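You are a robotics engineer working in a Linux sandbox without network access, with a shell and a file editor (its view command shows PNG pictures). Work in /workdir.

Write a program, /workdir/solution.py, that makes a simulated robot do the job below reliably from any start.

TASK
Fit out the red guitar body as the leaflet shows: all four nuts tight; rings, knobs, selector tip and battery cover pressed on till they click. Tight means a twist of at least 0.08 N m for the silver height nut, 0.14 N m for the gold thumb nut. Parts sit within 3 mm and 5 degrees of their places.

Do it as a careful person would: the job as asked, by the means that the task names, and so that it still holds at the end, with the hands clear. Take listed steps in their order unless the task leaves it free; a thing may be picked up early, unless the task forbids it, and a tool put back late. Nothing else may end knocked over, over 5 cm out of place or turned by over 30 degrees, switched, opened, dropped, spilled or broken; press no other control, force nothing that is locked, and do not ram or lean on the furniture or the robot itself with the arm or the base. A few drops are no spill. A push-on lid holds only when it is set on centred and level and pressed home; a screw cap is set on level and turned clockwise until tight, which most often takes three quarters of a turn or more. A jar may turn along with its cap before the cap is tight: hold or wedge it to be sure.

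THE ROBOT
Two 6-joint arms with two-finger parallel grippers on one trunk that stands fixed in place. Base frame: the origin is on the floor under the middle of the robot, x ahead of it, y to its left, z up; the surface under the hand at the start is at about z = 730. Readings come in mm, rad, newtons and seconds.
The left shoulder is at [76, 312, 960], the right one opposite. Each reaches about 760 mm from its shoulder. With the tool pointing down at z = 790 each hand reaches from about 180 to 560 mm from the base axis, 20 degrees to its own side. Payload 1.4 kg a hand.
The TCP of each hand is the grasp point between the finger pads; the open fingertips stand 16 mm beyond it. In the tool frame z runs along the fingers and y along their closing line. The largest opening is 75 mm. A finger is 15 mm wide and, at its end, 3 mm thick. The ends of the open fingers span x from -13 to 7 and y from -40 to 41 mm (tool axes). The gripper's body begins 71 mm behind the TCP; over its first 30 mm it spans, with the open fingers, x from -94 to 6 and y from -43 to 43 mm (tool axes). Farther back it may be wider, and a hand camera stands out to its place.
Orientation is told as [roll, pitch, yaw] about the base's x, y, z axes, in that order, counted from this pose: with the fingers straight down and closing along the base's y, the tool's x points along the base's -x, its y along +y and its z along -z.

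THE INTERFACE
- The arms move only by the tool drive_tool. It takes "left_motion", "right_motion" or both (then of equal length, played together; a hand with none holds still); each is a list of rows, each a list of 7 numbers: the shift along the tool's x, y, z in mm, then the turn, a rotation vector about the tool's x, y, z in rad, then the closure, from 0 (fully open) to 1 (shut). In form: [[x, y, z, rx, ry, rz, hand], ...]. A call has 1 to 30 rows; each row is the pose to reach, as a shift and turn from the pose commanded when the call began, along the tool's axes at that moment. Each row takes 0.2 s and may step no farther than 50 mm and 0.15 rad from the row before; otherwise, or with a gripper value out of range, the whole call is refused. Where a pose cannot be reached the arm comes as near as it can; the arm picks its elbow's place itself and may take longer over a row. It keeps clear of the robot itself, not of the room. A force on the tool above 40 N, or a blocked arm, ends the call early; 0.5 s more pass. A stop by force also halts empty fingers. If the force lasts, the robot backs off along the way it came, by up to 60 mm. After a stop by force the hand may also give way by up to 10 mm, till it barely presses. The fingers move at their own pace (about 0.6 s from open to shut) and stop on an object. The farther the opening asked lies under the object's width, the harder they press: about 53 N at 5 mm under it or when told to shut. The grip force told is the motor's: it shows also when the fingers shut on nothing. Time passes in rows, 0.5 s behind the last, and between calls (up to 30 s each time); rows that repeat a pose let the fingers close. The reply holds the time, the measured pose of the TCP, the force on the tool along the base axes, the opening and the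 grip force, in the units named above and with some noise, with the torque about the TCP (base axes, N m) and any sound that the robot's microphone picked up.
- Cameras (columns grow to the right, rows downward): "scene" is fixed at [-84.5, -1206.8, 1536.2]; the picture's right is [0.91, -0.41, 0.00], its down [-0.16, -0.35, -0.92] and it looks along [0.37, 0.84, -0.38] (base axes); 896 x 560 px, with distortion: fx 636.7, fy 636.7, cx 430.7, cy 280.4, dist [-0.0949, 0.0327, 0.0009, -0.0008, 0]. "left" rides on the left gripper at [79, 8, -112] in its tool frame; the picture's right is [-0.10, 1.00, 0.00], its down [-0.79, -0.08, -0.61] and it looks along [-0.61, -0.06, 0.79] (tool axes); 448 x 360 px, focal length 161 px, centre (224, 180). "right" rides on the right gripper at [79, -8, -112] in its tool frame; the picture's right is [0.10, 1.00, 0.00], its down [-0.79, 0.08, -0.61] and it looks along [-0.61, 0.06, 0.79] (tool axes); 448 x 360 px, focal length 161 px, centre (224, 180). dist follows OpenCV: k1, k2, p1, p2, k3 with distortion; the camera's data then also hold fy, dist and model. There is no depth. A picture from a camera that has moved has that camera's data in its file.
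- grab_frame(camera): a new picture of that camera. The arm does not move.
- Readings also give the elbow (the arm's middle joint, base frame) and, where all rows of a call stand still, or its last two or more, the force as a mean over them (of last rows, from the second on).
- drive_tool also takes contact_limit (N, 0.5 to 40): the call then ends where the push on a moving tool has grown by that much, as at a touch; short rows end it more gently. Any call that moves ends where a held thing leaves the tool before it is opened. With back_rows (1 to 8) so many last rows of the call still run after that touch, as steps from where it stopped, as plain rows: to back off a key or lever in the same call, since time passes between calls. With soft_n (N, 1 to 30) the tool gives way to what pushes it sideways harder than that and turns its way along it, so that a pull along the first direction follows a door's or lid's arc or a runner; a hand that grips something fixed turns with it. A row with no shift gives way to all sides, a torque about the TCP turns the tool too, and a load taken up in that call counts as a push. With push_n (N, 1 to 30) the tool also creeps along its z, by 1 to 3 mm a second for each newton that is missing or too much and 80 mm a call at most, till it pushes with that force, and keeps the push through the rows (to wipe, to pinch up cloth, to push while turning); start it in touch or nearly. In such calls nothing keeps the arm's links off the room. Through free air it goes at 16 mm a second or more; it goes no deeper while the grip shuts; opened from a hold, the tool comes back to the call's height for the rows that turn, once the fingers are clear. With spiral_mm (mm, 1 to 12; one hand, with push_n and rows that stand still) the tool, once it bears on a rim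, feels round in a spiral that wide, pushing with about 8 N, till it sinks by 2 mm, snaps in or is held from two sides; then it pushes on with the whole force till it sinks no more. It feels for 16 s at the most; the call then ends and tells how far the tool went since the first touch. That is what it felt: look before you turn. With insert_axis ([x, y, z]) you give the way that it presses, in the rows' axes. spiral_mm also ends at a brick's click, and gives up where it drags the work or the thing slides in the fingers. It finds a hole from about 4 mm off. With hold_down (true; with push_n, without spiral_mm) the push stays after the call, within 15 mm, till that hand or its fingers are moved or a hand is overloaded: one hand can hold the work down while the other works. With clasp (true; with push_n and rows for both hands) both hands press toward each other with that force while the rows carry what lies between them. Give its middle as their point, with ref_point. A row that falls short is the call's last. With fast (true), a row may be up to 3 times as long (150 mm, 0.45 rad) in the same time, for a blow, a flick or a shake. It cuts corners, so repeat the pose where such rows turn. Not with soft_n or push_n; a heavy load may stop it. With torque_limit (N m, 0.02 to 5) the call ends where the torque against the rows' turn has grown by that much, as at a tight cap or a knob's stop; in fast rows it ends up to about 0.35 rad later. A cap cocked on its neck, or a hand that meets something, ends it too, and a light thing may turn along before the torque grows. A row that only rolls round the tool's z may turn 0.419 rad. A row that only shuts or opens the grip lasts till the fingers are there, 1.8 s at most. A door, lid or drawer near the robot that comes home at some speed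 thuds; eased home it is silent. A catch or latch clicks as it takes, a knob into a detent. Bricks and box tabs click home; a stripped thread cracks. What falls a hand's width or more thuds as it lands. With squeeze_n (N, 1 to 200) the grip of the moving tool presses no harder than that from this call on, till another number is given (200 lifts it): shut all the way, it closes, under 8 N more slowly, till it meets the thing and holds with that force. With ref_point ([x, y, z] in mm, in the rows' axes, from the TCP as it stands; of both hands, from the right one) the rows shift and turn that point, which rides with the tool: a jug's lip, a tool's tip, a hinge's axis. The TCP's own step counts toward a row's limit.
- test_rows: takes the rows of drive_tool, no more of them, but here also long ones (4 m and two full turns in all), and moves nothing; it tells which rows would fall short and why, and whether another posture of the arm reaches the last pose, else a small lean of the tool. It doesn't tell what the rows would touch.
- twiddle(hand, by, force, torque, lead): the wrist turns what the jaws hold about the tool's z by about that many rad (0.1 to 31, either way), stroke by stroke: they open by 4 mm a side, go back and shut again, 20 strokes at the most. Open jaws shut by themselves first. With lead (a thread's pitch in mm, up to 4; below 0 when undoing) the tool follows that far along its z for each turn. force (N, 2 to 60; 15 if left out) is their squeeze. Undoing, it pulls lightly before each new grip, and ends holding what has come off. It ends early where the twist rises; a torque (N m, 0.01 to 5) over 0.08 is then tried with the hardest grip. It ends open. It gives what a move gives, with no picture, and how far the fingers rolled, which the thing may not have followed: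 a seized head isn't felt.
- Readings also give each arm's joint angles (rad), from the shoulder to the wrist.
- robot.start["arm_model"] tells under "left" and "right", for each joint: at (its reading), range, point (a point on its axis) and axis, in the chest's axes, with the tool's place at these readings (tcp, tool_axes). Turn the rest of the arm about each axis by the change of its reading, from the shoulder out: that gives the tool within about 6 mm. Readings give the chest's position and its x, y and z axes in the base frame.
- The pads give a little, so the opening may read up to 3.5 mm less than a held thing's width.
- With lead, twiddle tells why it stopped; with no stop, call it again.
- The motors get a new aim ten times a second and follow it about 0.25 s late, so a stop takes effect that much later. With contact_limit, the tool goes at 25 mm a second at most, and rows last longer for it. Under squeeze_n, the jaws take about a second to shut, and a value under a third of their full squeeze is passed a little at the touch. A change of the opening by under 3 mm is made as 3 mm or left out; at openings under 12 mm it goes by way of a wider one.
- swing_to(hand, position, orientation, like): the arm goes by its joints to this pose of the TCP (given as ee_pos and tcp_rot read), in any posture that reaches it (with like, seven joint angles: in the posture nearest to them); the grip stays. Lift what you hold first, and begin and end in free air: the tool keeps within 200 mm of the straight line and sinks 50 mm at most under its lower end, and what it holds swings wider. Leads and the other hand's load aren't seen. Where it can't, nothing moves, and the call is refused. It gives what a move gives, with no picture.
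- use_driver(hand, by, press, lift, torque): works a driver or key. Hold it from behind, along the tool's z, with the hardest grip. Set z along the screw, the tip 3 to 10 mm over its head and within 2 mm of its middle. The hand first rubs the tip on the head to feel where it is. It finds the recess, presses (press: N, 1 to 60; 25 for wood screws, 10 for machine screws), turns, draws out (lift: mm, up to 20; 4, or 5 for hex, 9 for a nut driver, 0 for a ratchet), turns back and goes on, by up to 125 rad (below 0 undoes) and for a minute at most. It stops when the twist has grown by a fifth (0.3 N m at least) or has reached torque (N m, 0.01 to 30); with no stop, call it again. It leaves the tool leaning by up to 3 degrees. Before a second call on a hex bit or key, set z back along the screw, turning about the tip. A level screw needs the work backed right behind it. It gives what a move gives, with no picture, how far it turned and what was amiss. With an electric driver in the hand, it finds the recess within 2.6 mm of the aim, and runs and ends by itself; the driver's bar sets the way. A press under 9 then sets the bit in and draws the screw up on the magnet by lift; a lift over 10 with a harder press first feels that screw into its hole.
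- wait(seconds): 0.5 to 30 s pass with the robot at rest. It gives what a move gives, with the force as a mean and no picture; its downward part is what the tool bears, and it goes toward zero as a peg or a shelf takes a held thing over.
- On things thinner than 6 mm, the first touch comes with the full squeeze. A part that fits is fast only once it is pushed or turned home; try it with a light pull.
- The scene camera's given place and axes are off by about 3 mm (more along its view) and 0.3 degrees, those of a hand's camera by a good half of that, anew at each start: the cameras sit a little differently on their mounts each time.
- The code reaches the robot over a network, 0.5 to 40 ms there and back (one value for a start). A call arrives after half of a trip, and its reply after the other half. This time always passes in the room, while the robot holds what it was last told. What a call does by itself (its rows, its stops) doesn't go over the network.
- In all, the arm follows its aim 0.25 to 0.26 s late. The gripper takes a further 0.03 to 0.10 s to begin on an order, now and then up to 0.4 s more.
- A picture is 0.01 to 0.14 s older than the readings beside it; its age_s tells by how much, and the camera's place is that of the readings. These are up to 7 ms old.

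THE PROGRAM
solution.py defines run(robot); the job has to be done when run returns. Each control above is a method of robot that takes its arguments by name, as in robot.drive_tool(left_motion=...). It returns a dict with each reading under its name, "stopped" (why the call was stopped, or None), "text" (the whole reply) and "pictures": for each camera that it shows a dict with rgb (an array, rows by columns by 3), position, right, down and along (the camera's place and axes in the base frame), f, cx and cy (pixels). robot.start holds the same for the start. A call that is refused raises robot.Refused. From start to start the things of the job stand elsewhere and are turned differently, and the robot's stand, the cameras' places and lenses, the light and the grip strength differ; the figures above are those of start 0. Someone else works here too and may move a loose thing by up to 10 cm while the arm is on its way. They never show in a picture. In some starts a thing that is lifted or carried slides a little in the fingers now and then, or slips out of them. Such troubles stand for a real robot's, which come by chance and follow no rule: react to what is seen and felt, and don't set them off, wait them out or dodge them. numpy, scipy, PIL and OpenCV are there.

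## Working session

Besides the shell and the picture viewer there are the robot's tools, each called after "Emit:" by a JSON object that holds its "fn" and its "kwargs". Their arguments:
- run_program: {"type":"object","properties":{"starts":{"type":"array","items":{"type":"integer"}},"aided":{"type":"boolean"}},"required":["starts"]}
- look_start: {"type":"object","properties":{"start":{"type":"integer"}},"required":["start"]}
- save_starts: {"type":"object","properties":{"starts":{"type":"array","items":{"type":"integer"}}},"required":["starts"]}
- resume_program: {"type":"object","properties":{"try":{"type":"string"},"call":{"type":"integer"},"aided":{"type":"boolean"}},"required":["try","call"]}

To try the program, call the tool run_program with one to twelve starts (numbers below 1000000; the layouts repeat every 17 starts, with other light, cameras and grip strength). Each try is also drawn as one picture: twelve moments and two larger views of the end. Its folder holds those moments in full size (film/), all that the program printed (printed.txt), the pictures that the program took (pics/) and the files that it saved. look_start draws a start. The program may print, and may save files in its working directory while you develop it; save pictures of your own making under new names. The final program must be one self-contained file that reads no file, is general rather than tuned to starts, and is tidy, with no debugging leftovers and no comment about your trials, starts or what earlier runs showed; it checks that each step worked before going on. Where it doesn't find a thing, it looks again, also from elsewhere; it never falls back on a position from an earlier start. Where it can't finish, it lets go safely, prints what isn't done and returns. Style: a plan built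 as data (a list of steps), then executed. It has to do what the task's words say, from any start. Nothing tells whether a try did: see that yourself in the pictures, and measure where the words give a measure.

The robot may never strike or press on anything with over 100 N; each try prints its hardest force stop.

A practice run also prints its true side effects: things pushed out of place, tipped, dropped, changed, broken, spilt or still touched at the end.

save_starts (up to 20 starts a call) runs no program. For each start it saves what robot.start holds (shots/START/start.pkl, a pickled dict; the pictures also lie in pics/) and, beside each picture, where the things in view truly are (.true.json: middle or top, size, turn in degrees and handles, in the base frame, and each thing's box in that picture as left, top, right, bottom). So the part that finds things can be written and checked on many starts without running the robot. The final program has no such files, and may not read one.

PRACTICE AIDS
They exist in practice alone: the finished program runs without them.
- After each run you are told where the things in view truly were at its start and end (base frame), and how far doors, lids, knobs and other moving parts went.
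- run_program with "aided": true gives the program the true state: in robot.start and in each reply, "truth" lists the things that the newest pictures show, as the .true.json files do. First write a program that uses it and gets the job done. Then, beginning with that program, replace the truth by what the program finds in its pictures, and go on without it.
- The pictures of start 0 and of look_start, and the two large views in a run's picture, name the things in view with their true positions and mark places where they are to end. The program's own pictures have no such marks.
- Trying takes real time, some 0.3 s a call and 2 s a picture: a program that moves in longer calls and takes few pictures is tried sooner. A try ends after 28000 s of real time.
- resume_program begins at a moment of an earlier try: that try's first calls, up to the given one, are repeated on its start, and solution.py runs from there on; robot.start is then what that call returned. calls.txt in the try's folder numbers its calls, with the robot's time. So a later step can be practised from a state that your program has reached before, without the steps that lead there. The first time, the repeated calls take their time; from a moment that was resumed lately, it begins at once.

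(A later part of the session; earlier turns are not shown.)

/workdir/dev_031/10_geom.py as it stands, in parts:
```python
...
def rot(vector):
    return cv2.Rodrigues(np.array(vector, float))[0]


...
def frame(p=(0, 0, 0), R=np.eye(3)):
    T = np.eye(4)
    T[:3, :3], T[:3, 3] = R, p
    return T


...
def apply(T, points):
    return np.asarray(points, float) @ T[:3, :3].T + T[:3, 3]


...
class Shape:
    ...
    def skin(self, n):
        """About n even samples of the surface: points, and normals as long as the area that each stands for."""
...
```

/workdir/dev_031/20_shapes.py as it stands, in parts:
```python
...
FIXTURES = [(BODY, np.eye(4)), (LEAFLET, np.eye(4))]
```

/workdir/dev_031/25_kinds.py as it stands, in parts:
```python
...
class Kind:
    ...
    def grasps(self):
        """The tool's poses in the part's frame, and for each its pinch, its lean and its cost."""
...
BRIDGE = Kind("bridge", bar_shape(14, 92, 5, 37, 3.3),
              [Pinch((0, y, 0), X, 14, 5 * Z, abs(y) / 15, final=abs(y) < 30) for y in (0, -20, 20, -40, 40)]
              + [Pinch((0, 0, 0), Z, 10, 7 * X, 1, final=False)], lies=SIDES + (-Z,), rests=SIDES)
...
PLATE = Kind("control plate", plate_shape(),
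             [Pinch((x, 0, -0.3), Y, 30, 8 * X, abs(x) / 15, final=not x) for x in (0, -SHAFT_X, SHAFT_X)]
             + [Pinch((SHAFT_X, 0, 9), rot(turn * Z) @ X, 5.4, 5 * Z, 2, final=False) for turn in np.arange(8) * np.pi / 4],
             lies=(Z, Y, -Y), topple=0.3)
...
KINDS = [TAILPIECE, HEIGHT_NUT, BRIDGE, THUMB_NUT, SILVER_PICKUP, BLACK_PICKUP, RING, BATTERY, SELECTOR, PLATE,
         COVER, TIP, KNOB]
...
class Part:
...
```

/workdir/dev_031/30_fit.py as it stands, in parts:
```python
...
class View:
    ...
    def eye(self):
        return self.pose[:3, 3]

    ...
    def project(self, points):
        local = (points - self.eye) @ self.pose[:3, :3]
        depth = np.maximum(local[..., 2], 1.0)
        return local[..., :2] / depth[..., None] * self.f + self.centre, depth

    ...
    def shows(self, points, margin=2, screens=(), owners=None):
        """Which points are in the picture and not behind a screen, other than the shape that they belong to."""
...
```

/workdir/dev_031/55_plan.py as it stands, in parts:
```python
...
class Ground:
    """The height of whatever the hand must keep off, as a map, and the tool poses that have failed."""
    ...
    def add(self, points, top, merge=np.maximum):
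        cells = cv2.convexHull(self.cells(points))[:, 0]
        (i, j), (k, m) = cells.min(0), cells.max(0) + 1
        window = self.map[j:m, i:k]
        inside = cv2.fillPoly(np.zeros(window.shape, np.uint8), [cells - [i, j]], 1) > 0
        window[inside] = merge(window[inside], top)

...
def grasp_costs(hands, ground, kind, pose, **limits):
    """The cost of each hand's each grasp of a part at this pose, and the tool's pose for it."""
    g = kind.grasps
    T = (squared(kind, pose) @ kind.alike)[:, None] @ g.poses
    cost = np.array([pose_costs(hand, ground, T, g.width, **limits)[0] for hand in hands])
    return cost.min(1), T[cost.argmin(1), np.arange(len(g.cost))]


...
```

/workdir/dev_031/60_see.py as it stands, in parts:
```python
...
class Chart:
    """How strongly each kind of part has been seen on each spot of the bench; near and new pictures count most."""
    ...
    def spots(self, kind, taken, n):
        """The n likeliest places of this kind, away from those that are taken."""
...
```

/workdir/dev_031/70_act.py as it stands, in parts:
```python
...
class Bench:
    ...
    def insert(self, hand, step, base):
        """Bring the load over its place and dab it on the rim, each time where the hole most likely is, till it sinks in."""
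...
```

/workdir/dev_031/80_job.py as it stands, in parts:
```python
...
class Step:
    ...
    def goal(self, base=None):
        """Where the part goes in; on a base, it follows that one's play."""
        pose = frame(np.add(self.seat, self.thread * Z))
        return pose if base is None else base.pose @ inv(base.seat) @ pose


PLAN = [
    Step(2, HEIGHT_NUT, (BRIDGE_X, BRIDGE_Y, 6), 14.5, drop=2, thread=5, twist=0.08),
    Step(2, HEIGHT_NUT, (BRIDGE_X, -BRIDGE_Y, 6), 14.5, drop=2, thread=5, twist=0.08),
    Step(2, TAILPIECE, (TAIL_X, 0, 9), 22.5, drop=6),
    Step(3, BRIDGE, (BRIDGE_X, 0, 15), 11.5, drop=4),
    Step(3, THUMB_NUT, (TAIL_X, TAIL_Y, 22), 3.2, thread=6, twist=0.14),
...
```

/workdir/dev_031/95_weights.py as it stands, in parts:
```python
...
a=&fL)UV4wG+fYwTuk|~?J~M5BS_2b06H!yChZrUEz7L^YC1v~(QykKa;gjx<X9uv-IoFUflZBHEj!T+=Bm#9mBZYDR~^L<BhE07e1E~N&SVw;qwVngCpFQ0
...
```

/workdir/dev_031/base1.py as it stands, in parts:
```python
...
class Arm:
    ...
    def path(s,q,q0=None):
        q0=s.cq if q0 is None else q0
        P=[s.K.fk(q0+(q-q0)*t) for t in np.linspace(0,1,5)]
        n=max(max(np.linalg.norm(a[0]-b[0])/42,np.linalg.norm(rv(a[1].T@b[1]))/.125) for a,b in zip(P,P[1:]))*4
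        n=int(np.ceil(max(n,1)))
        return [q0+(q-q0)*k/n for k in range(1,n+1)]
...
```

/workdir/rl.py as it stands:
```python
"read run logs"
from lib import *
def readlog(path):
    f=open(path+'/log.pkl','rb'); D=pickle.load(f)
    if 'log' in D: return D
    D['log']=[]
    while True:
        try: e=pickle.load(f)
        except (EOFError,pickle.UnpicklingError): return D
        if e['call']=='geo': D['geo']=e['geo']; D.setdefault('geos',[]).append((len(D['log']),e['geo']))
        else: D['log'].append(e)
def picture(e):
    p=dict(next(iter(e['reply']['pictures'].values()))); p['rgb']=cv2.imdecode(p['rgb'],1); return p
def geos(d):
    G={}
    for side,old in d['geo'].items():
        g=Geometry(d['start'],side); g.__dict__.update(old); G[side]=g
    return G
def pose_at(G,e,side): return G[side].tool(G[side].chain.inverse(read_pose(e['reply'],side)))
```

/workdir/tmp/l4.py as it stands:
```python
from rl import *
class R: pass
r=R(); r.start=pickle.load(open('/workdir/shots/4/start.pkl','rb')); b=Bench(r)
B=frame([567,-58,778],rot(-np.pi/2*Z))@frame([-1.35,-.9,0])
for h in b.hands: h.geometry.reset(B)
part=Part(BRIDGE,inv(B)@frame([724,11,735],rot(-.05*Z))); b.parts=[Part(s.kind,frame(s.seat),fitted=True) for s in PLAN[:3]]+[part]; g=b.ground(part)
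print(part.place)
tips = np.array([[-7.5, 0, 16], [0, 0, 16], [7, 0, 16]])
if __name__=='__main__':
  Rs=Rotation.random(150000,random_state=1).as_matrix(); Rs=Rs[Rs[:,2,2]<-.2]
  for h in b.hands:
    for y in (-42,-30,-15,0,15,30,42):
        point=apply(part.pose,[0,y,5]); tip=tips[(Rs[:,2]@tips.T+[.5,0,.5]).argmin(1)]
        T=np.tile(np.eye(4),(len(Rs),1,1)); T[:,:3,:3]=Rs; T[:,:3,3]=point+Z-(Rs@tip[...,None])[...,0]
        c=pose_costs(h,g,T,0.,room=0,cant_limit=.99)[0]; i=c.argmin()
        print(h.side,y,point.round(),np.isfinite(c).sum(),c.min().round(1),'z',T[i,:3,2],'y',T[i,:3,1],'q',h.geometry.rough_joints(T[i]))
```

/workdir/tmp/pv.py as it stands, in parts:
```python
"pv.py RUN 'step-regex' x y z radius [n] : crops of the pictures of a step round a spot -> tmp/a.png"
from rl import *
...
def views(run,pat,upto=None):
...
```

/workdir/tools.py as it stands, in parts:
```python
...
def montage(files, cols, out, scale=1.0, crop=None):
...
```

```bash
cd /workdir && cat tmp/ex2.py tmp/e5.py; cat tmp/sub.py; cat lib.py | head -20; cat b.sh r.sh build.py
```

```text
"ex2.py RUN : gather the examine cases of a run -> data/ex2_RUN.pkl ; cases() yields them"
from rl import *
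import collections,os
NAMES = {'black guitar pickup': 'black pickup', 'silver guitar pickup': 'silver pickup', 'silver guitar bridge': 'bridge', 'gold tailpiece': 'tailpiece', 'silver control plate': 'control plate', 'pickup selector': 'selector', 'blue preamp battery': 'battery', 'cream pickup ring': 'ring', 'silver height nut': 'height nut', 'gold thumb nut': 'thumb nut', 'black control knob': 'knob', 'orange selector tip': 'selector tip', 'black battery cover': 'battery cover'}
KN={k.name:k for k in KINDS}
def gather(run):
    out=[];P={}
    for path in sorted(glob.glob(f'/workdir/runs/{run}_start*')):
        d=readlog(path); name=path.split('/')[-1]; b=d['geo']['left']['body']
        B=frame([1.35,.9,0])@inv(frame([467+50*round((b[0,3]-467)/50),42+50*round((b[1,3]-42)/50),778],rot(-np.pi/2*Z)))
        pics={};width={}
        for e in d['log']:
            for s in ('left','right'):
                if 'reply' in e and s+'_width' in e['reply']: width[s]=e['reply'][s+'_width']
            if e['call']=='grab_frame': pics[e['n']]=(e,width[e['args']['camera']])
            if e.get('tag')=='examine':
                ts=[(apply(B,t['centre']),t) for t in pics[e['views'][-1][0]][0]['reply'].get('truth') or [] if NAMES.get(t['name'])==e['kind']]
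                p,t=min(ts,key=lambda a:np.linalg.norm(a[0]-e['spot'])) if ts else (None,None)
                for n,_,_ in e['views']: P[name,n]=(next(iter(pics[n][0]['reply']['pictures'].values())),pics[n][1])
                out.append(dict(run=name,kind=e['kind'],spot=e['spot'],pose=e['pose'],shown=e['shown'],views=e['views'],parts=e['parts'],true=p,t=t))
    pickle.dump((out,P),open(f'/workdir/data/ex2_{run}.pkl','wb')); print(run,len(out))
def cases(run,kinds=None):
    out,P=pickle.load(open(f'/workdir/data/ex2_{run}.pkl','rb')); cache={}
    for c in out:
        if kinds and c['kind'] not in kinds: continue
        vs=[]
        for n,pose,tool in c['views']:
            key=(c['run'],n)
            if key not in cache:
                if len(cache)>12: cache.pop(next(iter(cache)))
                p=dict(P[key][0]); p['rgb']=cv2.imdecode(p['rgb'],1)
                v=View(p,pose,[(s,tool@l) for s,l in hand_pieces(P[key][1])]); v.tool=tool; v.n=n; cache[key]=v
            vs.append(cache[key])
        c=dict(c); c['vs']=vs; c['K']=KN[c['kind']]; c['others']=[Part(KN[n],p,fitted=True) for n,p in c['parts']]
        yield c
def err(c,pose):
    T=np.degrees(angle(pose[:3,2],Z)); t=c['t'].get('tilt') or 0
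    return np.linalg.norm(pose[:3,3]-c['true']),min(abs(T-t),abs(180-T-t) if 'nut' in c['kind'] or c['K'] is BATTERY else 999),T,t
def bad(c,e): return e[0]>3.3 or e[1]*c['K'].radius/57>3
if __name__=='__main__':
    for run in sys.argv[1:]:
        gather(run); n=collections.Counter(); nb=collections.Counter()
        for c in cases(run):
            if c['true'] is None: print(c['run'],c['kind'],'no truth',c['shown']); continue
            e=err(c,c['pose']); n[c['kind']]+=1
            if bad(c,e) or not c['shown']: nb[c['kind']]+=1; print(c['run'][4:],[v.n for v in c['vs']],c['kind'],c['true'].round(0),'T',e[3],'err %.1f T%.0f'%(e[0],e[2]),'' if c['shown'] else 'not shown')
        print({k:(n[k],nb[k]) for k in n})
"e5.py WEIGHTS RUN : locate anew, all kinds"
import sys; sys.path.insert(0,'/workdir/tmp')
from ex2 import *
import lib
exec(open(sys.argv[1]).read(),lib.__dict__)
seen=collections.Counter(); R=collections.defaultdict(list)
for c in cases(sys.argv[2],[k.replace('_',' ') for k in sys.argv[3:]]):
    if c['true'] is None or np.linalg.norm(c['true']-c['spot'])>25: continue
    if c['run']=='030_start129': c['true']=np.r_[c['pose'][:2,3],c['true'][2]]
    key=(c['run'],c['kind'],tuple((c['true']/6).round()),len(c['vs'])>1); seen[key]+=1
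    if seen[key]>1: continue
    kind=c['K']; pose=locate(kind,c['vs'],Ground(c['others']),c['spot']); b=err(c,pose)
    like=np.array([Likeness(kind,[v],pose[:3,3]).of(pose) for v in c['vs']]); edges=np.array([fit([v], kind.shape, pose, spread(0.5, 0.01), (2,)).score for v in c['vs']])
    shown=((like > max(0.15, 0.3 * like.max())) | (edges > 0.5)).all() and (like + 2 * np.maximum(edges - 0.6, 0)).max() > 0.15
    R[kind.name].append((bad(c,b),not shown,min(b[0],4),like.min()))
    if bad(c,b) or not shown: print(c['run'][9:],[v.n for v in c['vs']],c['kind'],'T',b[3],'err %.1f T%.0f'%(b[0],b[2]),like.round(2),edges.round(2),'' if shown else 'not shown')
for k,r in R.items(): r=np.array(r); print(k,len(r),int(r[:,0].sum()),int(r[:,1].sum()),r[:,2:].mean(0))
def sub(f,*pairs):
    f='/workdir/'+f; s=open(f).read()
    for a,b in zip(pairs[::2],pairs[1::2]):
        assert s.count(a)==1,(f,a,s.count(a)); s=s.replace(a,b)
    open(f,'w').write(s)
def between(f,a,b,new):
    f='/workdir/'+f; s=open(f).read(); assert s.count(a)==1,(f,a,s.count(a)); i=s.index(a); j=s.index(b,i) if b else len(s)
    open(f,'w').write(s[:i]+new+s[j:])
import build,pickle,inspect,time,glob,sys
exec(compile(build.source(),'<lib>','exec'))
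from tools import montage
from scipy.spatial import cKDTree
np.set_printoptions(suppress=True,precision=2,linewidth=200)
def campose(pic): return frame(pic['position'],rot(rotvec(np.c_[pic['right'],pic['down'],pic['along']])))
def defaults(f): return {k:v.default for k,v in inspect.signature(f).parameters.items() if isinstance(v.default,float)}
def aspieces(p): return [(p,np.eye(4))] if isinstance(p,Shape) else p
def refine(make,params,groups,its=4,sd=2.,reach=2,verbose=True,fixed=()):
    "groups: dicts views,pose,cov,prior,screens,arg"
    P=dict(params); keys=[k for k in P if k not in fixed]
    for it in range(its):
        A=np.eye(len(keys))/sd**2; b=np.array([(params[k]-P[k]) for k in keys])/sd**2; sc=[]; cache={}
        for g in groups:
            arg=g.get('arg',())
            if arg not in cache:
                base=aspieces(make(*arg,**P)); pts=lambda pc:np.vstack([apply(T,s.edges[:,:3]) for s,T in pc]); p0=pts(base); D=[]
                for k in keys:
                    p1=pts(aspieces(make(*arg,**{**P,k:P[k]+.01}))); d=(p1[cKDTree(p1).query(p0)[1]]-p0)/.01; d[np.linalg.norm(d,axis=1)>6]=0; D.append(d)
                cache[arg]=(base,cKDTree(p0),np.stack(D,-1))
#!/bin/bash
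cd /workdir && python3 build.py exp/rec.py exp/full.py ${1:+exp/$1.py} && python3 -c "exec(open('solution.py').read())"
#!/bin/bash
cd /workdir; export OMP_NUM_THREADS=1 OPENBLAS_NUM_THREADS=1 PYTHONPATH=/workdir:/workdir/tmp:$PYTHONPATH; exec python3 "$@"
import glob,sys
def source(extra=()):
    return ''.join(open(f).read() for f in sorted(glob.glob('/workdir/dev/[0-9][0-9]_*.py'))+list(extra))
if __name__=='__main__':
    open('/workdir/solution.py','w').write(source(sys.argv[1:]))
```

```bash
cd /workdir && grep -v "turned\|    miss\|    load\|    base" runs/031_start140/say.txt | awk '/^bridge/,/^thumb/' | cut -c1-150 | head -70
```

```text
bridge t 1387 call 663 real 846 cpu 59
  seen [-0.0] [0.18] [-23.6 137.8 -31. ] T180 
  seen [0.01] [0.17] [-52.7 154.  -43. ] T0 err [14.9 -3.9  0. ] trueT 0
  seen [-0.2] [0.07] [-20.9 144.6 -29. ] T90 
  seen [0.0] [0.18] [-21.9 138.1 -31. ] T0 
  searching for the bridge
  searching for the bridge
  seen [-0.01] [0.18] [-11.8 131.8 -31. ] T0 err [ 55.9 -26.1  12. ] trueT 0
  seen [0.04] [0.23] [  6.7 138.1 -29. ] T90 err [ 74.3 -19.8  14. ] trueT 0
  seen [0.01] [0.15] [-23.3 135.2 -31. ] T0 err [ 44.3 -22.7  12. ] trueT 0
  seen [0.01] [0.22] [-10.  132.9 -31. ] T0 err [ 57.6 -25.   12. ] trueT 0
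  searching for the bridge
  searching for the bridge
  TROUBLE no way was found to take the bridge | 
  searching for the bridge
  searching for the bridge
  seen [0.0] [0.15] [-22.1 134.7 -31. ] T0 err [ 45.5 -23.2  12. ] trueT 0
  seen [0.01] [0.19] [-47.1 155.2 -43. ] T0 err [20.5 -2.7  0. ] trueT 0
  searching for the bridge
  searching for the bridge
  searching for the bridge
  seen [0.01] [0.2] [-23.5 139.3 -31. ] T0 err [ 44.1 -18.6  12. ] trueT 0
  seen [-0.01] [0.21] [-59.7 151.3 -41. ] T90 err [ 7.9 -6.6  2. ] trueT 0
  seen [-0.03] [0.22] [-21.  144.4 -31. ] T0 err [ 46.6 -13.5  12. ] trueT 0
  seen [-0.02] [0.19] [-28.1 141.7 -31. ] T180 err [ 39.6 -16.2  12. ] trueT 0
  searching for the bridge
  searching for the bridge
  seen [0.02] [0.18] [-53.7 154.2 -43. ] T0 err [13.9 -3.7  0. ] trueT 0
  TROUBLE no way was found to take the bridge | 
  searching for the bridge
  searching for the bridge
  seen [-0.0] [0.08] [ -6.6 150.4 -41. ] T90 err [61.1 -7.5  2. ] trueT 0
  seen [0.05] [0.17] [ -5.5 141.9 -31. ] T0 err [ 62.1 -16.   12. ] trueT 0
  seen [0.01] [0.2] [ -4.9 136.3 -29. ] T90 err [ 62.7 -21.6  14. ] trueT 0
  seen [0.05] [0.27] [ -6.6 135.6 -29. ] T90 err [ 61.1 -22.3  14. ] trueT 0
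  searching for the bridge
  searching for the bridge
  searching for the bridge
  searching for the bridge
  searching for the bridge
  searching for the bridge
  searching for the bridge
  searching for the bridge
  searching for the bridge
  seen [-0.13] [0.04] [-12.6 147.  -31. ] T0 err [ 55.  -10.9  12. ] trueT 0
  TROUBLE no way was found to take the bridge | 
  seen [0.01] [0.25] [-25.1 135.6 -29. ] T90 err [ 42.6 -22.3  14. ] trueT 0
  seen [-0.02] [0.08] [-55.7 150.4 -41. ] T90 err [11.9 -7.5  2. ] trueT 0
  seen [-0.02] [0.2] [-13.7 151.1 -31. ] T0 err [53.9 -6.8 12. ] trueT 0
  searching for the bridge
  searching for the bridge
  seen [-0.04] [0.2] [-31.8 141.3 -31. ] T0 err [ 35.8 -16.6  12. ] trueT 0
  seen [0.01] [0.24] [-52.3 155.7 -43. ] T180 err [15.4 -2.2  0. ] trueT 0
  searching for the bridge
  searching for the bridge
  seen [0.01] [0.2] [-48.1 153.7 -43. ] T0 err [19.6 -4.2  0. ] trueT 0
  seen [0.02] [0.22] [ -8.6 144.5 -29. ] T90 err [ 59.1 -13.4  14. ] trueT 0
  TROUBLE no way was found to take the bridge | 
  seen [0.01] [0.17] [ -5.7 125.9 -29. ] T90 err [ 62. -32.  14.] trueT 0
  seen [0.02] [0.21] [-10.4 136.4 -31. ] T0 err [ 57.2 -21.5  12. ] trueT 0
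  searching for the bridge
  searching for the bridge
  seen [0.03] [0.22] [ 13.3 138.6 -29. ] T90 err [ 81.  -19.3  14. ] trueT 0
  seen [0.04] [0.26] [ -3.3 135.9 -29. ] T90 err [ 64.4 -22.   14. ] trueT 0
  searching for the bridge
  searching for the bridge
  seen [0.01] [0.15] [-27.3 135.5 -31. ] T180 err [ 40.4 -22.4  12. ] trueT 0
  seen [0.01] [0.2] [-10.9 133.4 -31. ] T0 err [ 56.7 -24.5  12. ] trueT 0
  seen [-0.0] [0.17] [ 10.8 136.1 -29. ] T90 err [ 78.5 -21.8  14. ] trueT 0
  TROUBLE no way was found to take the bridge | 
```

```bash
cd /workdir && cat > tmp/l4d.py <<'E'
import sys; sys.path.insert(0,'/workdir/tmp')
from pv import *
V=views('031_start140','bridge'); p=np.array([-67.6,157.9,-43]); pose=frame(p,rot(np.radians(87)*Z))
seen=[];ims=[]
for v in V:
    vis=v.shows(apply(pose,BRIDGE.skin[BRIDGE.skin[:,2]>4.9]),2,FIXTURES[:1]).mean()
    if vis>.3 and not any(np.linalg.norm(v.eye-e)<25 for e in seen):
        seen.append(v.eye); im=cv2.resize(v.rgb[...,::-1],None,fx=4,fy=4,interpolation=cv2.INTER_CUBIC); r=75*v.f/v.project(p)[1]
        c=cut(im,v,p,r,4,300); cv2.putText(c,'%d %s d%.0f vis %.1f'%(v.n,v.side[0],np.linalg.norm(v.eye-p),vis),(2,12),0,.45,(0,255,255),1); ims.append((np.linalg.norm(v.eye-p),c)); print(v.n,v.eye.round(),vis)
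print(len(V),len(ims))
montage([c for _,c in sorted(ims,key=lambda a:a[0])[:15]],5,'tmp/a.png')
E
./r.sh tmp/l4d.py | tail -20
```

```text
713 [412. -75. 172.] 1.0
719 [131.  -7. 174.] 1.0
740 [ 70. -59. 215.] 0.8536585365853658
751 [-268. -171.  201.] 0.47560975609756095
760 [-300.  -37.  215.] 0.8536585365853658
763 [-180.  -30.  167.] 0.5487804878048781
874 [ -84. -129.  167.] 0.32926829268292684
1062 [ -70. -254.  180.] 0.573170731707317
1065 [-243. -196.  196.] 0.524390243902439
1068 [-421. -202.  196.] 0.6219512195121951
1071 [-413.  -69.  149.] 0.4146341463414634
1074 [-269.  -63.  147.] 0.4878048780487805
1096 [236. -69. 145.] 0.7926829268292683
1099 [107. -39. 122.] 0.4634146341463415
1302 [-81. -25.  74.] 0.6219512195121951
1308 [-105.  -30.   94.] 0.4146341463414634
1311 [-80. -38.  96.] 0.4146341463414634
1452 [ 36. -26. 134.] 0.4634146341463415
1563 [-116. -123.  166.] 0.3170731707317073
470 23
```

View /workdir/tmp/a.png

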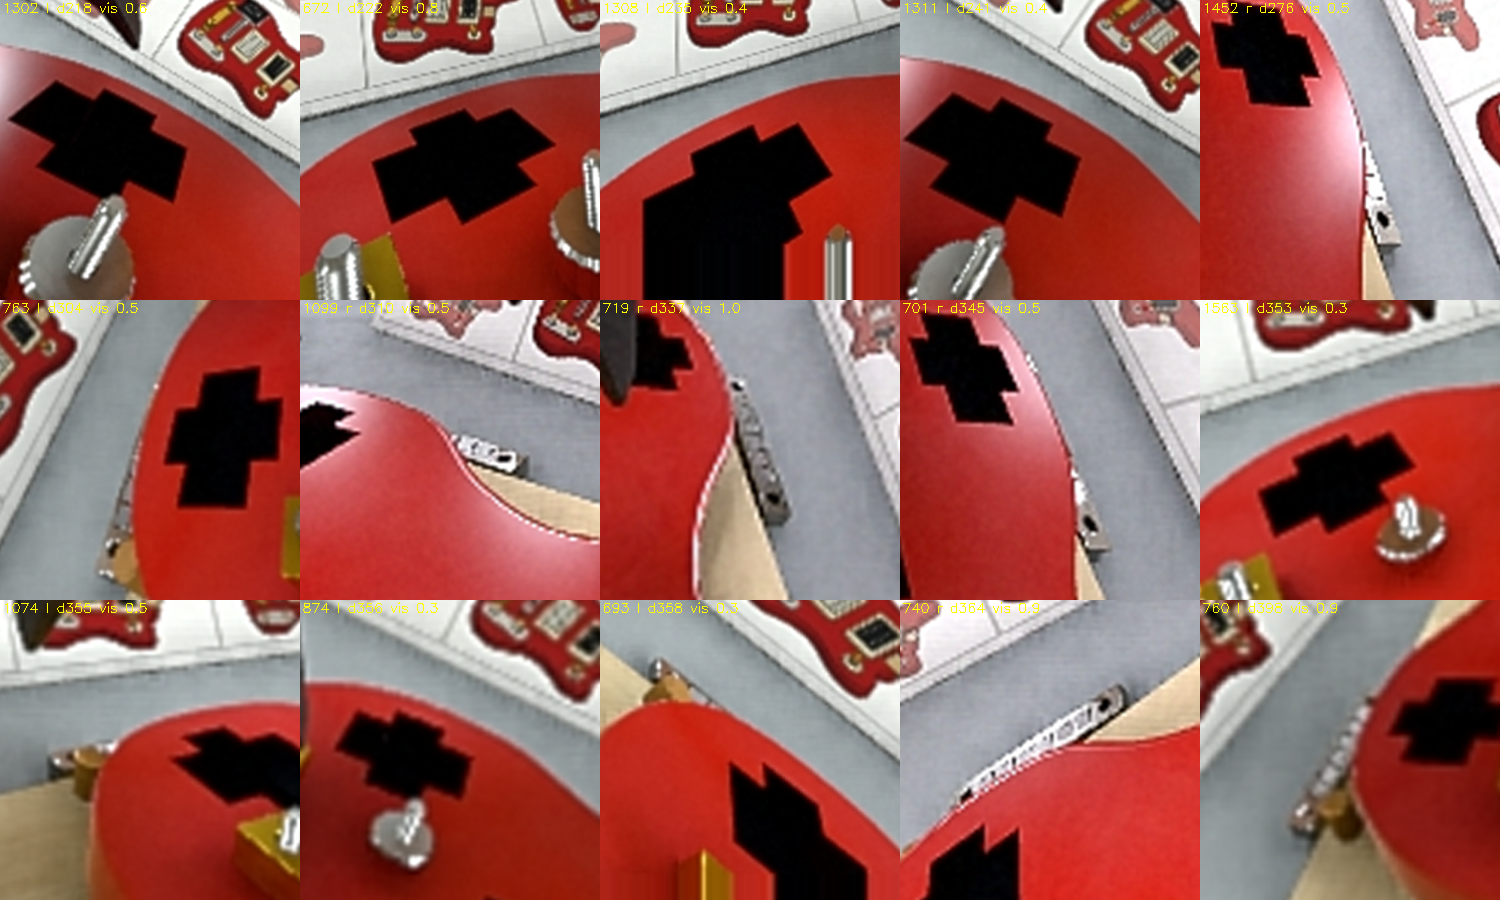

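```bash
cd /workdir && grep -v "turned\|    load\|    base" runs/031_start140/say.txt | awk '/^control/,/^battery cover/' | cut -c1-150 | head -90
```

```text
control plate t 5128 call 2841 real 2649 cpu 332
  seen [1.29] [0.66] [366.8 -47.  -19.5] T0 err [-2.6  1.1  0.5] trueT 0
    plan inf take 1.2 onward inf stops 52
  seen [1.37] [0.69] [365.6 -47.1 -19.5] T0 err [-3.7  1.   0.5] trueT 0
    plan inf take 1.2 onward inf stops 52
  slide by [129.9 -75.    0. ] right tilt 4
    miss [ 0.6 -0.2  0.7] z -1.5 F [-7.2, 1.5, 6.8] w 0.0
    miss [-1.1 -2.   0.7] z -1.5 F [7.1, -0.9, 2.4] w 0.0
    miss [  2.5 -11.1  -9.3] z -11.5 F [-3.6, 3.6, 2.9] w 0.0
    miss [  7.  -10.3  -9.5] z -11.7 F [-0.3, 0.6, -2.4] w 0.0
    miss [  5.  -16.2 -14.8] z -17.1 F [-5.2, 3.9, 1.1] w 0.0
  seen [1.39] [0.69] [415.5 -70.8 -26. ] T10 err [-4.8  2.3 -2. ] trueT 13
    plan inf take 1.5 onward inf stops 52
  seen [1.37] [0.7] [416.  -72.  -23.2] T12 err [-4.4  1.1  0.8] trueT 13
    plan inf take 1.5 onward inf stops 52
  slide by [-3.  -5.2  0. ] right tilt 4
    miss [0.6 1.4 2.9] z -3.4 F [-6.5, 2.7, 6.7] w 0.0
    miss [-0.5 -4.7  2.8] z -3.5 F [3.2, -1.7, 2.3] w 0.0
  seen [1.35] [0.74] [414.7 -78.1 -24.8] T9 err [-4.7  1.  -0.8] trueT 13
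    plan inf take 1.2 onward inf stops 52
  seen [1.09] [0.59] [413.8 -78.8 -22.9] T42 err [-5.5  0.3  1.1] trueT 13
    plan inf take 4.2 onward inf stops 52
  slide by [-3.  -5.2  0. ] right tilt 4
    miss [-4.2 -6.2 -8.2] z -9.1 F [-1.3, 0.6, 1.5] w 0.0
    miss [-12.2 -19.5 -13.6] z -14.4 F [5.3, -2.0, -2.6] w 0.0
  seen [1.31] [0.77] [414.6 -78.4 -22.8] T9 err [-4.7  0.7  1.2] trueT 13
    plan inf take 1.2 onward inf stops 52
  seen [1.1] [0.71] [413.9 -77.8 -26.4] T25 err [-5.4  1.3 -2.4] trueT 13
    plan inf take 4.0 onward inf stops 52
  TROUBLE there is no room to take the control plate | 
  seen [1.25] [0.75] [414.8 -78.7 -22.7] T9 err [-4.6  0.4  1.3] trueT 13
    plan inf take 1.2 onward inf stops 52
  seen [1.18] [0.74] [414.6 -78.4 -23.5] T9 err [-4.8  0.7  0.5] trueT 13
    plan inf take 1.3 onward inf stops 52
  slide by [0. 6. 0.] right tilt 4
    miss [0.2 0.3 1.8] z -4.5 F [-4.6, 0.8, 6.0] w 0.0
    miss [1.8 8.7 0.7] z -5.6 F [-5.3, 0.6, 4.0] w 0.0
  seen [0.95] [0.71] [416.8 -68.7 -23.5] T34 err [-4.6  0.4  0.5] trueT 34
    plan inf take 3.9 onward inf stops 52
  seen [0.77] [0.69] [416.7 -68.5 -21.3] T35 err [-4.6  0.6  2.7] trueT 34
    plan inf take 4.0 onward inf stops 52
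  slide by [-3.  -5.2  0. ] right tilt 4
    miss [0.9 1.6 0.6] z -4.9 F [-4.8, 1.9, 5.6] w 0.0
    miss [-0.2 -6.3  0.9] z -4.6 F [4.5, -2.0, 1.3] w 0.0
  seen [1.3] [0.72] [414.3 -78.2 -24.4] T8 err [-5.1  0.9 -0.4] trueT 13
    plan inf take 1.3 onward inf stops 52
  seen [1.18] [0.62] [412.8 -77.1 -25.5] T37 err [-6.5  2.  -1.5] trueT 13
    plan inf take 4.0 onward inf stops 52
  TROUBLE there is no room to take the control plate | 
  seen [1.07] [0.75] [414.4 -78.7 -23. ] T8 err [-4.9  0.4  1. ] trueT 13
    plan inf take 1.6 onward inf stops 52
  seen [1.26] [0.73] [414.4 -78.5 -24.3] T8 err [-5.   0.6 -0.3] trueT 13
    plan inf take 1.6 onward inf stops 52
  slide by [-0. -6.  0.] right tilt 15
    miss [ 0.5 -0.5  1.5] z -4.4 F [-5.2, 1.4, 5.1] w 0.0
    miss [-1.2 -8.1 -0.7] z -6.6 F [5.8, -1.8, 1.3] w 0.0
  seen [1.41] [0.7] [414.5 -76.8 -22.4] T13 err [-4.9  1.3  1.6] trueT 13
    plan inf take 1.9 onward inf stops 52
  seen [1.27] [0.7] [415.1 -77.5 -22.3] T12 err [-4.3  0.6  1.7] trueT 13
    plan inf take 1.9 onward inf stops 52
  slide by [ -0. -20.   0.] right tilt 14
    miss [-0.2 -3.8 -1.9] z -5.4 F [-6.3, 1.9, 4.9] w 0.0
    miss [ -6.4 -23.4 -14.3] z -17.8 F [5.6, -2.3, -3.0] w 0.0
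  seen [1.12] [0.72] [413.9 -79.2 -23.2] T7 err [-5.5  0.9  0.8] trueT 13
    plan inf take 1.6 onward inf stops 52
  seen [1.31] [0.67] [414.4 -78.8 -23. ] T9 err [-4.9  1.3  1. ] trueT 13
    plan inf take 1.6 onward inf stops 52
  slide by [-0. -6.  0.] right tilt 15
    miss [-1.3 -0.9 -0.5] z -5.0 F [-5.7, 2.7, 5.8] w 0.0
    miss [-2.  -6.8 -2.7] z -7.2 F [6.2, -2.1, 0.9] w 0.0
  seen [1.28] [0.75] [415.1 -79.  -23. ] T9 err [-4.2  1.1  1. ] trueT 12
    plan inf take 1.7 onward inf stops 52
  seen [1.3] [0.74] [414.9 -78.6 -23.7] T10 err [-4.4  1.5  0.3] trueT 12
    plan inf take 1.7 onward inf stops 52
  slide by [-0. -6.  0.] right tilt 15
    miss [0.8 0.8 0.2] z -5.1 F [6.3, -1.8, 1.8] w 0.0
    miss [-0.5 -7.6 -0.9] z -6.2 F [6.6, -1.6, 1.7] w 0.0
  seen [1.3] [0.7] [414.6 -79.4 -23.4] T9 err [-4.7  1.7  0.6] trueT 13
    plan inf take 1.6 onward inf stops 52
  TROUBLE no way was found to take the control plate | 
  seen [1.24] [0.73] [415.2 -80.1 -22.9] T9 err [-4.2  1.   1.1] trueT 13
    plan inf take 1.6 onward inf stops 52
  seen [1.15] [0.73] [414.9 -80.  -24. ] T9 err [-4.4  1.1  0. ] trueT 13
    plan inf take 1.6 onward inf stops 52
  slide by [-0. -6.  0.] right tilt 19
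    miss [-0.1 -0.6  0.2] z -5.2 F [6.6, -4.0, 2.2] w 0.0
    miss [-0.7 -9.4 -2.3] z -7.7 F [6.9, -2.9, 1.3] w 0.0
  seen [0.94] [0.56] [413.8 -78.1 -26.3] T39 err [-5.5  2.  -2.3] trueT 12
    plan inf take 4.1 onward inf stops 52
  seen [1.28] [0.73] [415.4 -79.3 -22.7] T10 err [-4.   0.8  1.3] trueT 12
```

```bash
cd /workdir && cat tmp/l4c.py | head -30; cat > tmp/p140.py <<'E'
import sys; sys.path.insert(0,'/workdir/tmp')
from pv import *
d=readlog('/workdir/runs/031_start140'); G=geos(d)
ex=[e for e in d['log'] if e.get('tag')=='examine' and e['kind']=='control plate'][0]
KN={k.name:k for k in KINDS}
print([(n,p[:3,3].round()) for n,p in ex['parts']])
hands=[SimpleNamespace(geometry=g,chain=g.chain,side=s) for s,g in G.items()]
parts=[Part(KN[n],p,fitted=True) for n,p in ex['parts']]
step=[s for s in PLAN if s.kind is PLATE][0]
c=grasp_costs(hands,Ground(parts),PLATE,step.goal(),drop=5,graze=.2)[0]; print(np.where(PLATE.grasps.final,c,np.inf).min(1))
V=views('031_start140','bridge|thumb|silver|black|ring|battery t|selector t|control')
ch=Chart(Ground([]),G['left'].body); scr=FIXTURES+[(p.kind.shape,p.pose) for p in parts]
V=[v for v in V if v.n<2850][-150:]
for v in V: ch.add(v,scr)
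for k in KINDS: print(k.name,[s.round() for s in ch.spots(k,[p.place for p in parts if p.kind is k],2)])
E
./r.sh tmp/p140.py
```

```text
from l4 import *
import json
NAMES = {'black guitar pickup': BLACK_PICKUP, 'silver guitar pickup': SILVER_PICKUP, 'silver guitar bridge': BRIDGE, 'gold tailpiece': TAILPIECE, 'silver control plate': PLATE, 'pickup selector': SELECTOR, 'blue preamp battery': BATTERY, 'cream pickup ring': RING, 'silver height nut': HEIGHT_NUT, 'gold thumb nut': THUMB_NUT, 'black control knob': KNOB, 'orange selector tip': TIP, 'black battery cover': COVER}
P=pickle.load(open('/workdir/data/poses.pkl','rb'))
for k,T in P.items():
    if k[0]==4 and NAMES.get(k[1]) not in (None,BRIDGE,TAILPIECE,HEIGHT_NUT): b.parts.append(Part(NAMES[k[1]],T)); print(k[1],T[:3,3].round(),k[-1])
step=PLAN[3]
for i in range(9):
    t=time.time(); g=b.ground(part); m=plan_move(b.hands,g,part,step,step.goal())
    if m: print('move',m.hand.side,m.final,m.tool[:3,2]); break
    p=plan_slide(b.hands,g,part)
    if p is None: print('none'); break
    s,h,T=p; print(part.place.round(),s.round(),h.side,T[:3,3].round(),T[:3,2],h.geometry.rough_joints(T),'clear %.1f'%g.clearance(h.geometry,T[None],0.)[0,0],'%.0fs'%(time.time()-t),flush=True); part.pose=frame(s)@part.pose
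[('height nut', array([-79.,  37.,   6.])), ('height nut', array([-79., -37.,   6.])), ('tailpiece', array([-126.,    0.,    9.])), ('thumb nut', array([-126.,   41.,   22.])), ('thumb nut', array([-126.,  -41.,   22.])), ('silver pickup', array([-28.,   1.,  -1.])), ('black pickup', array([47.,  0., -1.])), ('ring', array([-28.,   1.,   4.])), ('ring', array([47.,  0.,  4.])), ('battery', array([-88.,  88., -14.])), ('selector', array([ 66., -78.,   5.]))]
[1.6  2.08]
tailpiece [array([-110.,  -64.,    0.]), array([-110.,   64.,    0.])]
height nut [array([-38., 156., -48.]), array([-62., 156., -48.])]
bridge [array([-86., -40.,   0.]), array([-266.,  -36.,  -36.])]
thumb nut [array([-102., -140.,  -36.]), array([-82., 136., -36.])]
silver pickup [array([-282.,  -88.,  -36.]), array([-242.,  -52.,  -36.])]
black pickup [array([-494.,   -8.,  -48.]), array([-542.,   16.,  -48.])]
ring [array([-414.,  100.,  -36.]), array([-218.,  128.,  -36.])]
battery [array([-54.,  64.,   0.]), array([ -22., -200.,  -48.])]
selector [array([  50., -104.,    0.]), array([222., -72., -36.])]
control plate [array([370., -44., -36.]), array([310., -52., -36.])]
battery cover [array([290.,  92., -36.]), array([254., 136., -36.])]
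selector tip [array([ 190., -148.,  -36.])]
knob [array([202., -16., -36.]), array([242., 176., -48.])]
```

```bash
cd /workdir && sed -n 425,480p runs/031_start137/say.txt | grep -v "    load\|    base" | cut -c1-150; echo; sed -n 455,550p runs/031_start149/say.txt | grep -v "    load\|    base"| cut -c1-130
```

```text
  left tilt 38 final True opening 70 miss [-0.9  0.8  0.6]
  width 50.8 of 52.0
  fitting at tilt 38 lift 0.0
  dab 0 aim [0. 0.] top 11.6 landed [-0.5 -0.5  7.5] now [0.6 1.2 2.2]
    press 14 z 20.8 F [-4.7, 3.9, 10.7] w 50.8 strain [ 0.1 10.2  5.9 12.5 -6.4  0.3]
    heard: snap
    press 20 z 19.7 F [-6.1, 6.0, 15.8] w 50.8 strain [ 0.1 14.1  7.7 12.5 -8.9  1. ]
    eased z 19.9 F [3.0, -3.4, 2.6] w 50.8
ring t 2711 call 1217 real 1624 cpu 163
  seen [1.27] [0.74] [ 131.1 -127.2  -32. ] T0 err [ 0.8 -0.1  0. ] trueT 0
    plan 10.3 take 2.1 onward 6.2 stops 40
  seen [1.28, 1.23] [0.74, 0.73] [ 131.1 -127.   -32. ] T0 err [0.7 0.1 0. ] trueT 0
  right tilt 15 final True opening 67 miss [-0.9 -1.1 32.6]
  TROUBLE the fingers did not get round the ring | 
  seen [1.31] [0.7] [ 130.2 -127.3  -32. ] T0 err [-0.1 -1.2  0. ] trueT 0
    plan 12.2 take 2.8 onward 6.2 stops 40
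  seen [1.28, 1.11] [0.7, 0.72] [ 130.5 -127.1  -32. ] T0 err [ 0.1 -1.   0. ] trueT 0
  right tilt 23 final True opening 67 miss [ 3.5 -6.9  1.2]
  TROUBLE the fingers did not get round the ring | 
  seen [1.44] [0.71] [ 131.  -128.3  -32. ] T0 err [ 0.7 -1.2  0. ] trueT 0
    plan 14.7 take 2.8 onward 6.2 stops 40
  seen [1.41, 1.12] [0.71, 0.73] [ 131.2 -128.   -32. ] T0 err [ 0.9 -0.9  0. ] trueT 0
  right tilt 23 final True opening 64 miss [-5.3  2.2 34.1]
  TROUBLE the fingers did not get round the ring | 
  seen [1.29] [0.69] [ 131.2 -128.2  -32. ] T0 err [ 0.8 -2.1  0. ] trueT 0
    plan 17.1 take 2.8 onward 6.2 stops 40
  seen [1.27, 0.93] [0.69, 0.7] [ 131.3 -128.2  -32. ] T0 err [ 1.  -2.1  0. ] trueT 0
  right tilt 0 final False opening 28 miss [ 1.  -2.  -0.8]
  width 9.0 of 10.0
  put at [ 288. -114.  -36.] tilt 1 slant -0 lift 0.0 miss [ 0.8  1.4 -0.5]
  seen [1.39] [0.73] [ 288.8 -113.5  -32. ] T0 err [ 0.4 -2.4  0. ] trueT 0
    plan 8.7 take 1.8 onward 6.2 stops 0
  seen [1.37, 1.12] [0.74, 0.71] [ 288.8 -113.2  -32. ] T0 err [ 0.5 -2.1  0. ] trueT 0
  right tilt 23 final True opening 70 miss [-0.6 -0.2 -0.5]
  width 50.8 of 52.0
  fitting at tilt 23 lift 0.0
  dab 0 aim [0. 0.] top 11.6 landed [-0.2  1.  13.5] now [ 0.  -1.6  5.2]
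    press 14 z 20.6 F [0.2, 0.4, 9.9] w 50.8 strain [ 0.   9.3  5.4  8.6 -1.3  0. ]
    press 20 z 19.8 F [1.5, 0.3, 16.6] w 50.8 strain [ 0.1 13.2  7.6 11.8 -1.8 -0. ]
    heard: snap
    press 26 z 18.3 F [-3.3, -2.0, 21.2] w 50.8 strain [ 0.1 16.9  9.5 12.5 -2.2  0.1]
    eased z 20.3 F [-4.7, -1.2, -0.8] w 50.8
battery t 3210 call 1395 real 2064 cpu 191
  seen [1.25] [0.73] [263.1  -1.5 -27.5] T0 err [ 0.8 -0.4  0.5] trueT 0
    plan 32.0 take 1.4 onward 21.0 stops 144

  dab 0 aim [0. 0.] top 4.0 landed [0.1 0.7 3.8] now [-0.3 -0.7 -0.7]
    heard: snap
    press 14 z 18.3 F [5.0, -1.0, 12.9] w 11.0 strain [ 0.   8.9  4.8  3.7  5.9 -0.3]
    eased z 19.8 F [-9.6, 1.9, -0.4] w 11.0
selector tip t 2403 call 1105 real 1331 cpu 106
  seen [0.37] [0.8] [101.5 171.9 -42. ] T90 err [ 1.1 -1.   0. ] trueT 90
    plan inf take inf onward 2.9 stops 0
  seen [0.71] [0.88] [101.2 171.2 -42. ] T90 err [ 0.8 -1.7  0. ] trueT 90
    plan inf take inf onward 2.9 stops 0
  slide by [150.   0.   0.] right tilt 47
    miss [-2.2  1.4  0.7] z -19.5 F [-8.2, -2.1, 6.9] w 0.0
    miss [  3.8  -5.3 -11. ] z -31.2 F [8.9, 3.7, -2.6] w 0.0
    miss [  2.8  -6.2 -11. ] z -31.3 F [8.9, 2.9, -1.8] w 0.0
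    miss [  1.8  -8.8 -10.7] z -31.0 F [7.2, 3.5, -1.4] w 0.0
    miss [  0.2  -9.6 -10.8] z -31.1 F [2.9, 1.7, -1.9] w 0.0
  seen [0.58] [0.82] [112.6 173.5 -42. ] T90 err [0.2 0.6 0. ] trueT 89
    plan inf take inf onward 2.9 stops 0
  seen [0.76] [0.79] [112.3 173.6 -42. ] T90 err [-0.1  0.7  0. ] trueT 89
    plan inf take inf onward 2.9 stops 0
  slide by [70.  0.  0.] right tilt 45
    miss [0.5 0.1 0.6] z -19.4 F [1.3, 0.1, 5.1] w 0.0
    miss [  3.   -6.7 -11.2] z -31.3 F [8.9, 5.0, -0.5] w 0.0
    miss [ -0.9  -7.2 -11.4] z -31.4 F [6.7, 3.5, -0.9] w 0.0
  seen [0.76] [0.72] [117.3 170.3 -38.5] T0 err [ 1.  -2.6  3.5] trueT 89
    plan 14.3 take 3.6 onward 2.9 stops 63
  seen [0.69, 0.25] [0.8, 0.79] [116.5 173.4 -42. ] T90 err [0.2 0.5 0. ] trueT 89
    plan inf take inf onward 2.9 stops 0
  seen [0.65] [0.81] [116.1 173.  -42. ] T90 err [-0.3  0.1  0. ] trueT 89
    plan inf take inf onward 2.9 stops 0
  slide by [70.  0.  0.] right tilt 43
    miss [-0.1  1.   0.8] z -19.0 F [2.6, 1.0, 5.3] w 0.0
    miss [  2.   -6.9 -11.1] z -30.9 F [8.5, 5.4, -1.0] w 0.0
    miss [ -0.6  -7.2 -11.3] z -31.2 F [7.6, 3.1, -1.7] w 0.0
  seen [0.8] [0.79] [123.6 169.7 -37.6] T31 err [ 1.3 -3.2  4.4] trueT 89
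    plan 16.2 take 4.5 onward 2.9 stops 63
  seen [0.67, 0.49] [0.74, 0.87] [121.8 173.  -42. ] T90 err [-0.5  0.1  0. ] trueT 89
    plan inf take inf onward 2.9 stops 0
  seen [0.77] [0.81] [121.4 170.5 -42. ] T90 err [-0.9 -2.4  0. ] trueT 89
    plan inf take inf onward 2.9 stops 0
  slide by [70.  0.  0.] right tilt 43
    miss [0.2 0.1 0.2] z -19.7 F [-2.1, -0.3, 4.9] w 0.0
    miss [  2.2  -6.6 -11.5] z -31.3 F [8.2, 5.1, -0.2] w 0.0
    miss [ -1.6  -7.2 -11.5] z -31.3 F [6.7, 3.6, -2.9] w 0.0
  seen [0.81] [0.88] [131.2 173.2 -42. ] T90 err [-0.1  0.3  0. ] trueT 89
    plan inf take inf onward 2.9 stops 0
  TROUBLE no way was found to take the selector tip | 
  seen [0.79] [0.82] [131.3 173.1 -42. ] T90 err [-0.1  0.2  0. ] trueT 89
    plan inf take inf onward 2.9 stops 0
  seen [0.77] [0.72] [131.9 170.  -38.5] T0 err [ 0.6 -2.9  3.5] trueT 89
    plan 14.0 take 3.2 onward 2.9 stops 63
  seen [0.67, 0.12] [0.76, 0.74] [131.6 173.4 -42. ] T90 err [0.2 0.5 0. ] trueT 89
    plan inf take inf onward 2.9 stops 0
  slide by [70.  0.  0.] right tilt 39
    miss [-1.5  0.1  0.7] z -18.8 F [-7.3, -2.9, 7.1] w 0.0
    miss [  1.4  -8.3 -11.2] z -30.8 F [9.4, 4.8, -1.0] w 0.0
    miss [ -3.7 -10.1 -11.1] z -30.7 F [7.5, 5.8, 0.2] w 0.0
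  seen [0.8] [0.82] [140.7 172.2 -42. ] T90 err [-0.7  0.3  0. ] trueT 89
    plan inf take inf onward 2.9 stops 0
  seen [0.66] [0.89] [140.6 172.2 -42. ] T90 err [-0.7  0.3  0. ] trueT 89
    plan inf take inf onward 2.9 stops 0
  slide by [40.  0.  0.] right tilt 39
    miss [0.2 0.8 0.7] z -18.9 F [-4.9, -1.4, 4.9] w 0.0
    miss [  8.6  -6.3 -11.3] z -30.9 F [9.4, 4.8, -1.1] w 0.0
    miss [ -0.2  -8.1 -10.9] z -30.6 F [8.4, 4.7, -0.9] w 0.0
  seen [0.74] [0.77] [155.6 168.4 -38.5] T0 err [ 0.2 -2.5  3.5] trueT 88
    plan 13.1 take 2.3 onward 2.9 stops 63
  seen [0.54, 0.31] [0.78, 0.75] [154.8 171.7 -42. ] T90 err [-0.5  0.8  0. ] trueT 88
    plan inf take inf onward 2.9 stops 0
  seen [0.73] [0.79] [156.  171.5 -42. ] T90 err [0.6 0.6 0. ] trueT 88
    plan inf take inf onward 2.9 stops 0
  slide by [20.  0.  0.] right tilt 41
    miss [-0.3  1.3  0.7] z -19.0 F [2.3, 1.2, 1.3] w 0.0
    miss [  2.9  -7.5 -11.4] z -31.1 F [8.0, 4.7, -2.1] w 0.0
  seen [0.81] [0.83] [159.4 168.7 -37.7] T28 err [ 1.1 -1.2  4.3] trueT 90
    plan 14.9 take 3.2 onward 2.9 stops 63
  seen [0.63, 0.18] [0.8, 0.77] [158.4 171.2 -42. ] T90 err [0.1 1.3 0. ] trueT 90
    plan inf take inf onward 2.9 stops 0
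  seen [0.7] [0.82] [157.8 171.2 -42. ] T90 err [-0.6  1.3  0. ] trueT 90
    plan inf take inf onward 2.9 stops 0
  slide by [20.  0.  0.] right tilt 40
    miss [-0.1  0.   1.2] z -18.4 F [0.1, -1.0, 6.0] w 0.0
    miss [  4.9  -8.2 -11.4] z -31.0 F [9.3, 4.9, -1.5] w 0.0
  seen [0.81] [0.82] [163.  170.3 -42. ] T90 err [-1.3  0.4  0. ] trueT 88
    plan 30.8 take 7.9 onward 2.9 stops 63
  seen [0.8, 0.53] [0.81, 0.83] [162.8 170.3 -42. ] T90 err [-1.5  0.4  0. ] trueT 88
  right tilt 30 final False opening 30 miss [0.1 0.9 1.5]
  width 10.4 of 12.0
  put at [384. -18. -36.] tilt 30 slant -0 lift 0.0 miss [-0.2 -0.9  0.3]
  seen [1.02] [0.85] [383.5 -18.7 -30. ] T90 err [0.1 0.4 0. ] trueT 88
    plan 19.0 take 1.1 onward 2.9 stops 63
  seen [1.02, 0.8] [0.86, 0.78] [383.5 -18.7 -30. ] T90 err [0.1 0.4 0. ] trueT 88
  right tilt 23 final False opening 30 miss [0.4 0.3 0.3]
  width 11.0 of 12.0
  put at [288. -78. -36.] tilt 57 slant 10 lift 0.0 miss [ 1.4 -2.4 -0.2]
```

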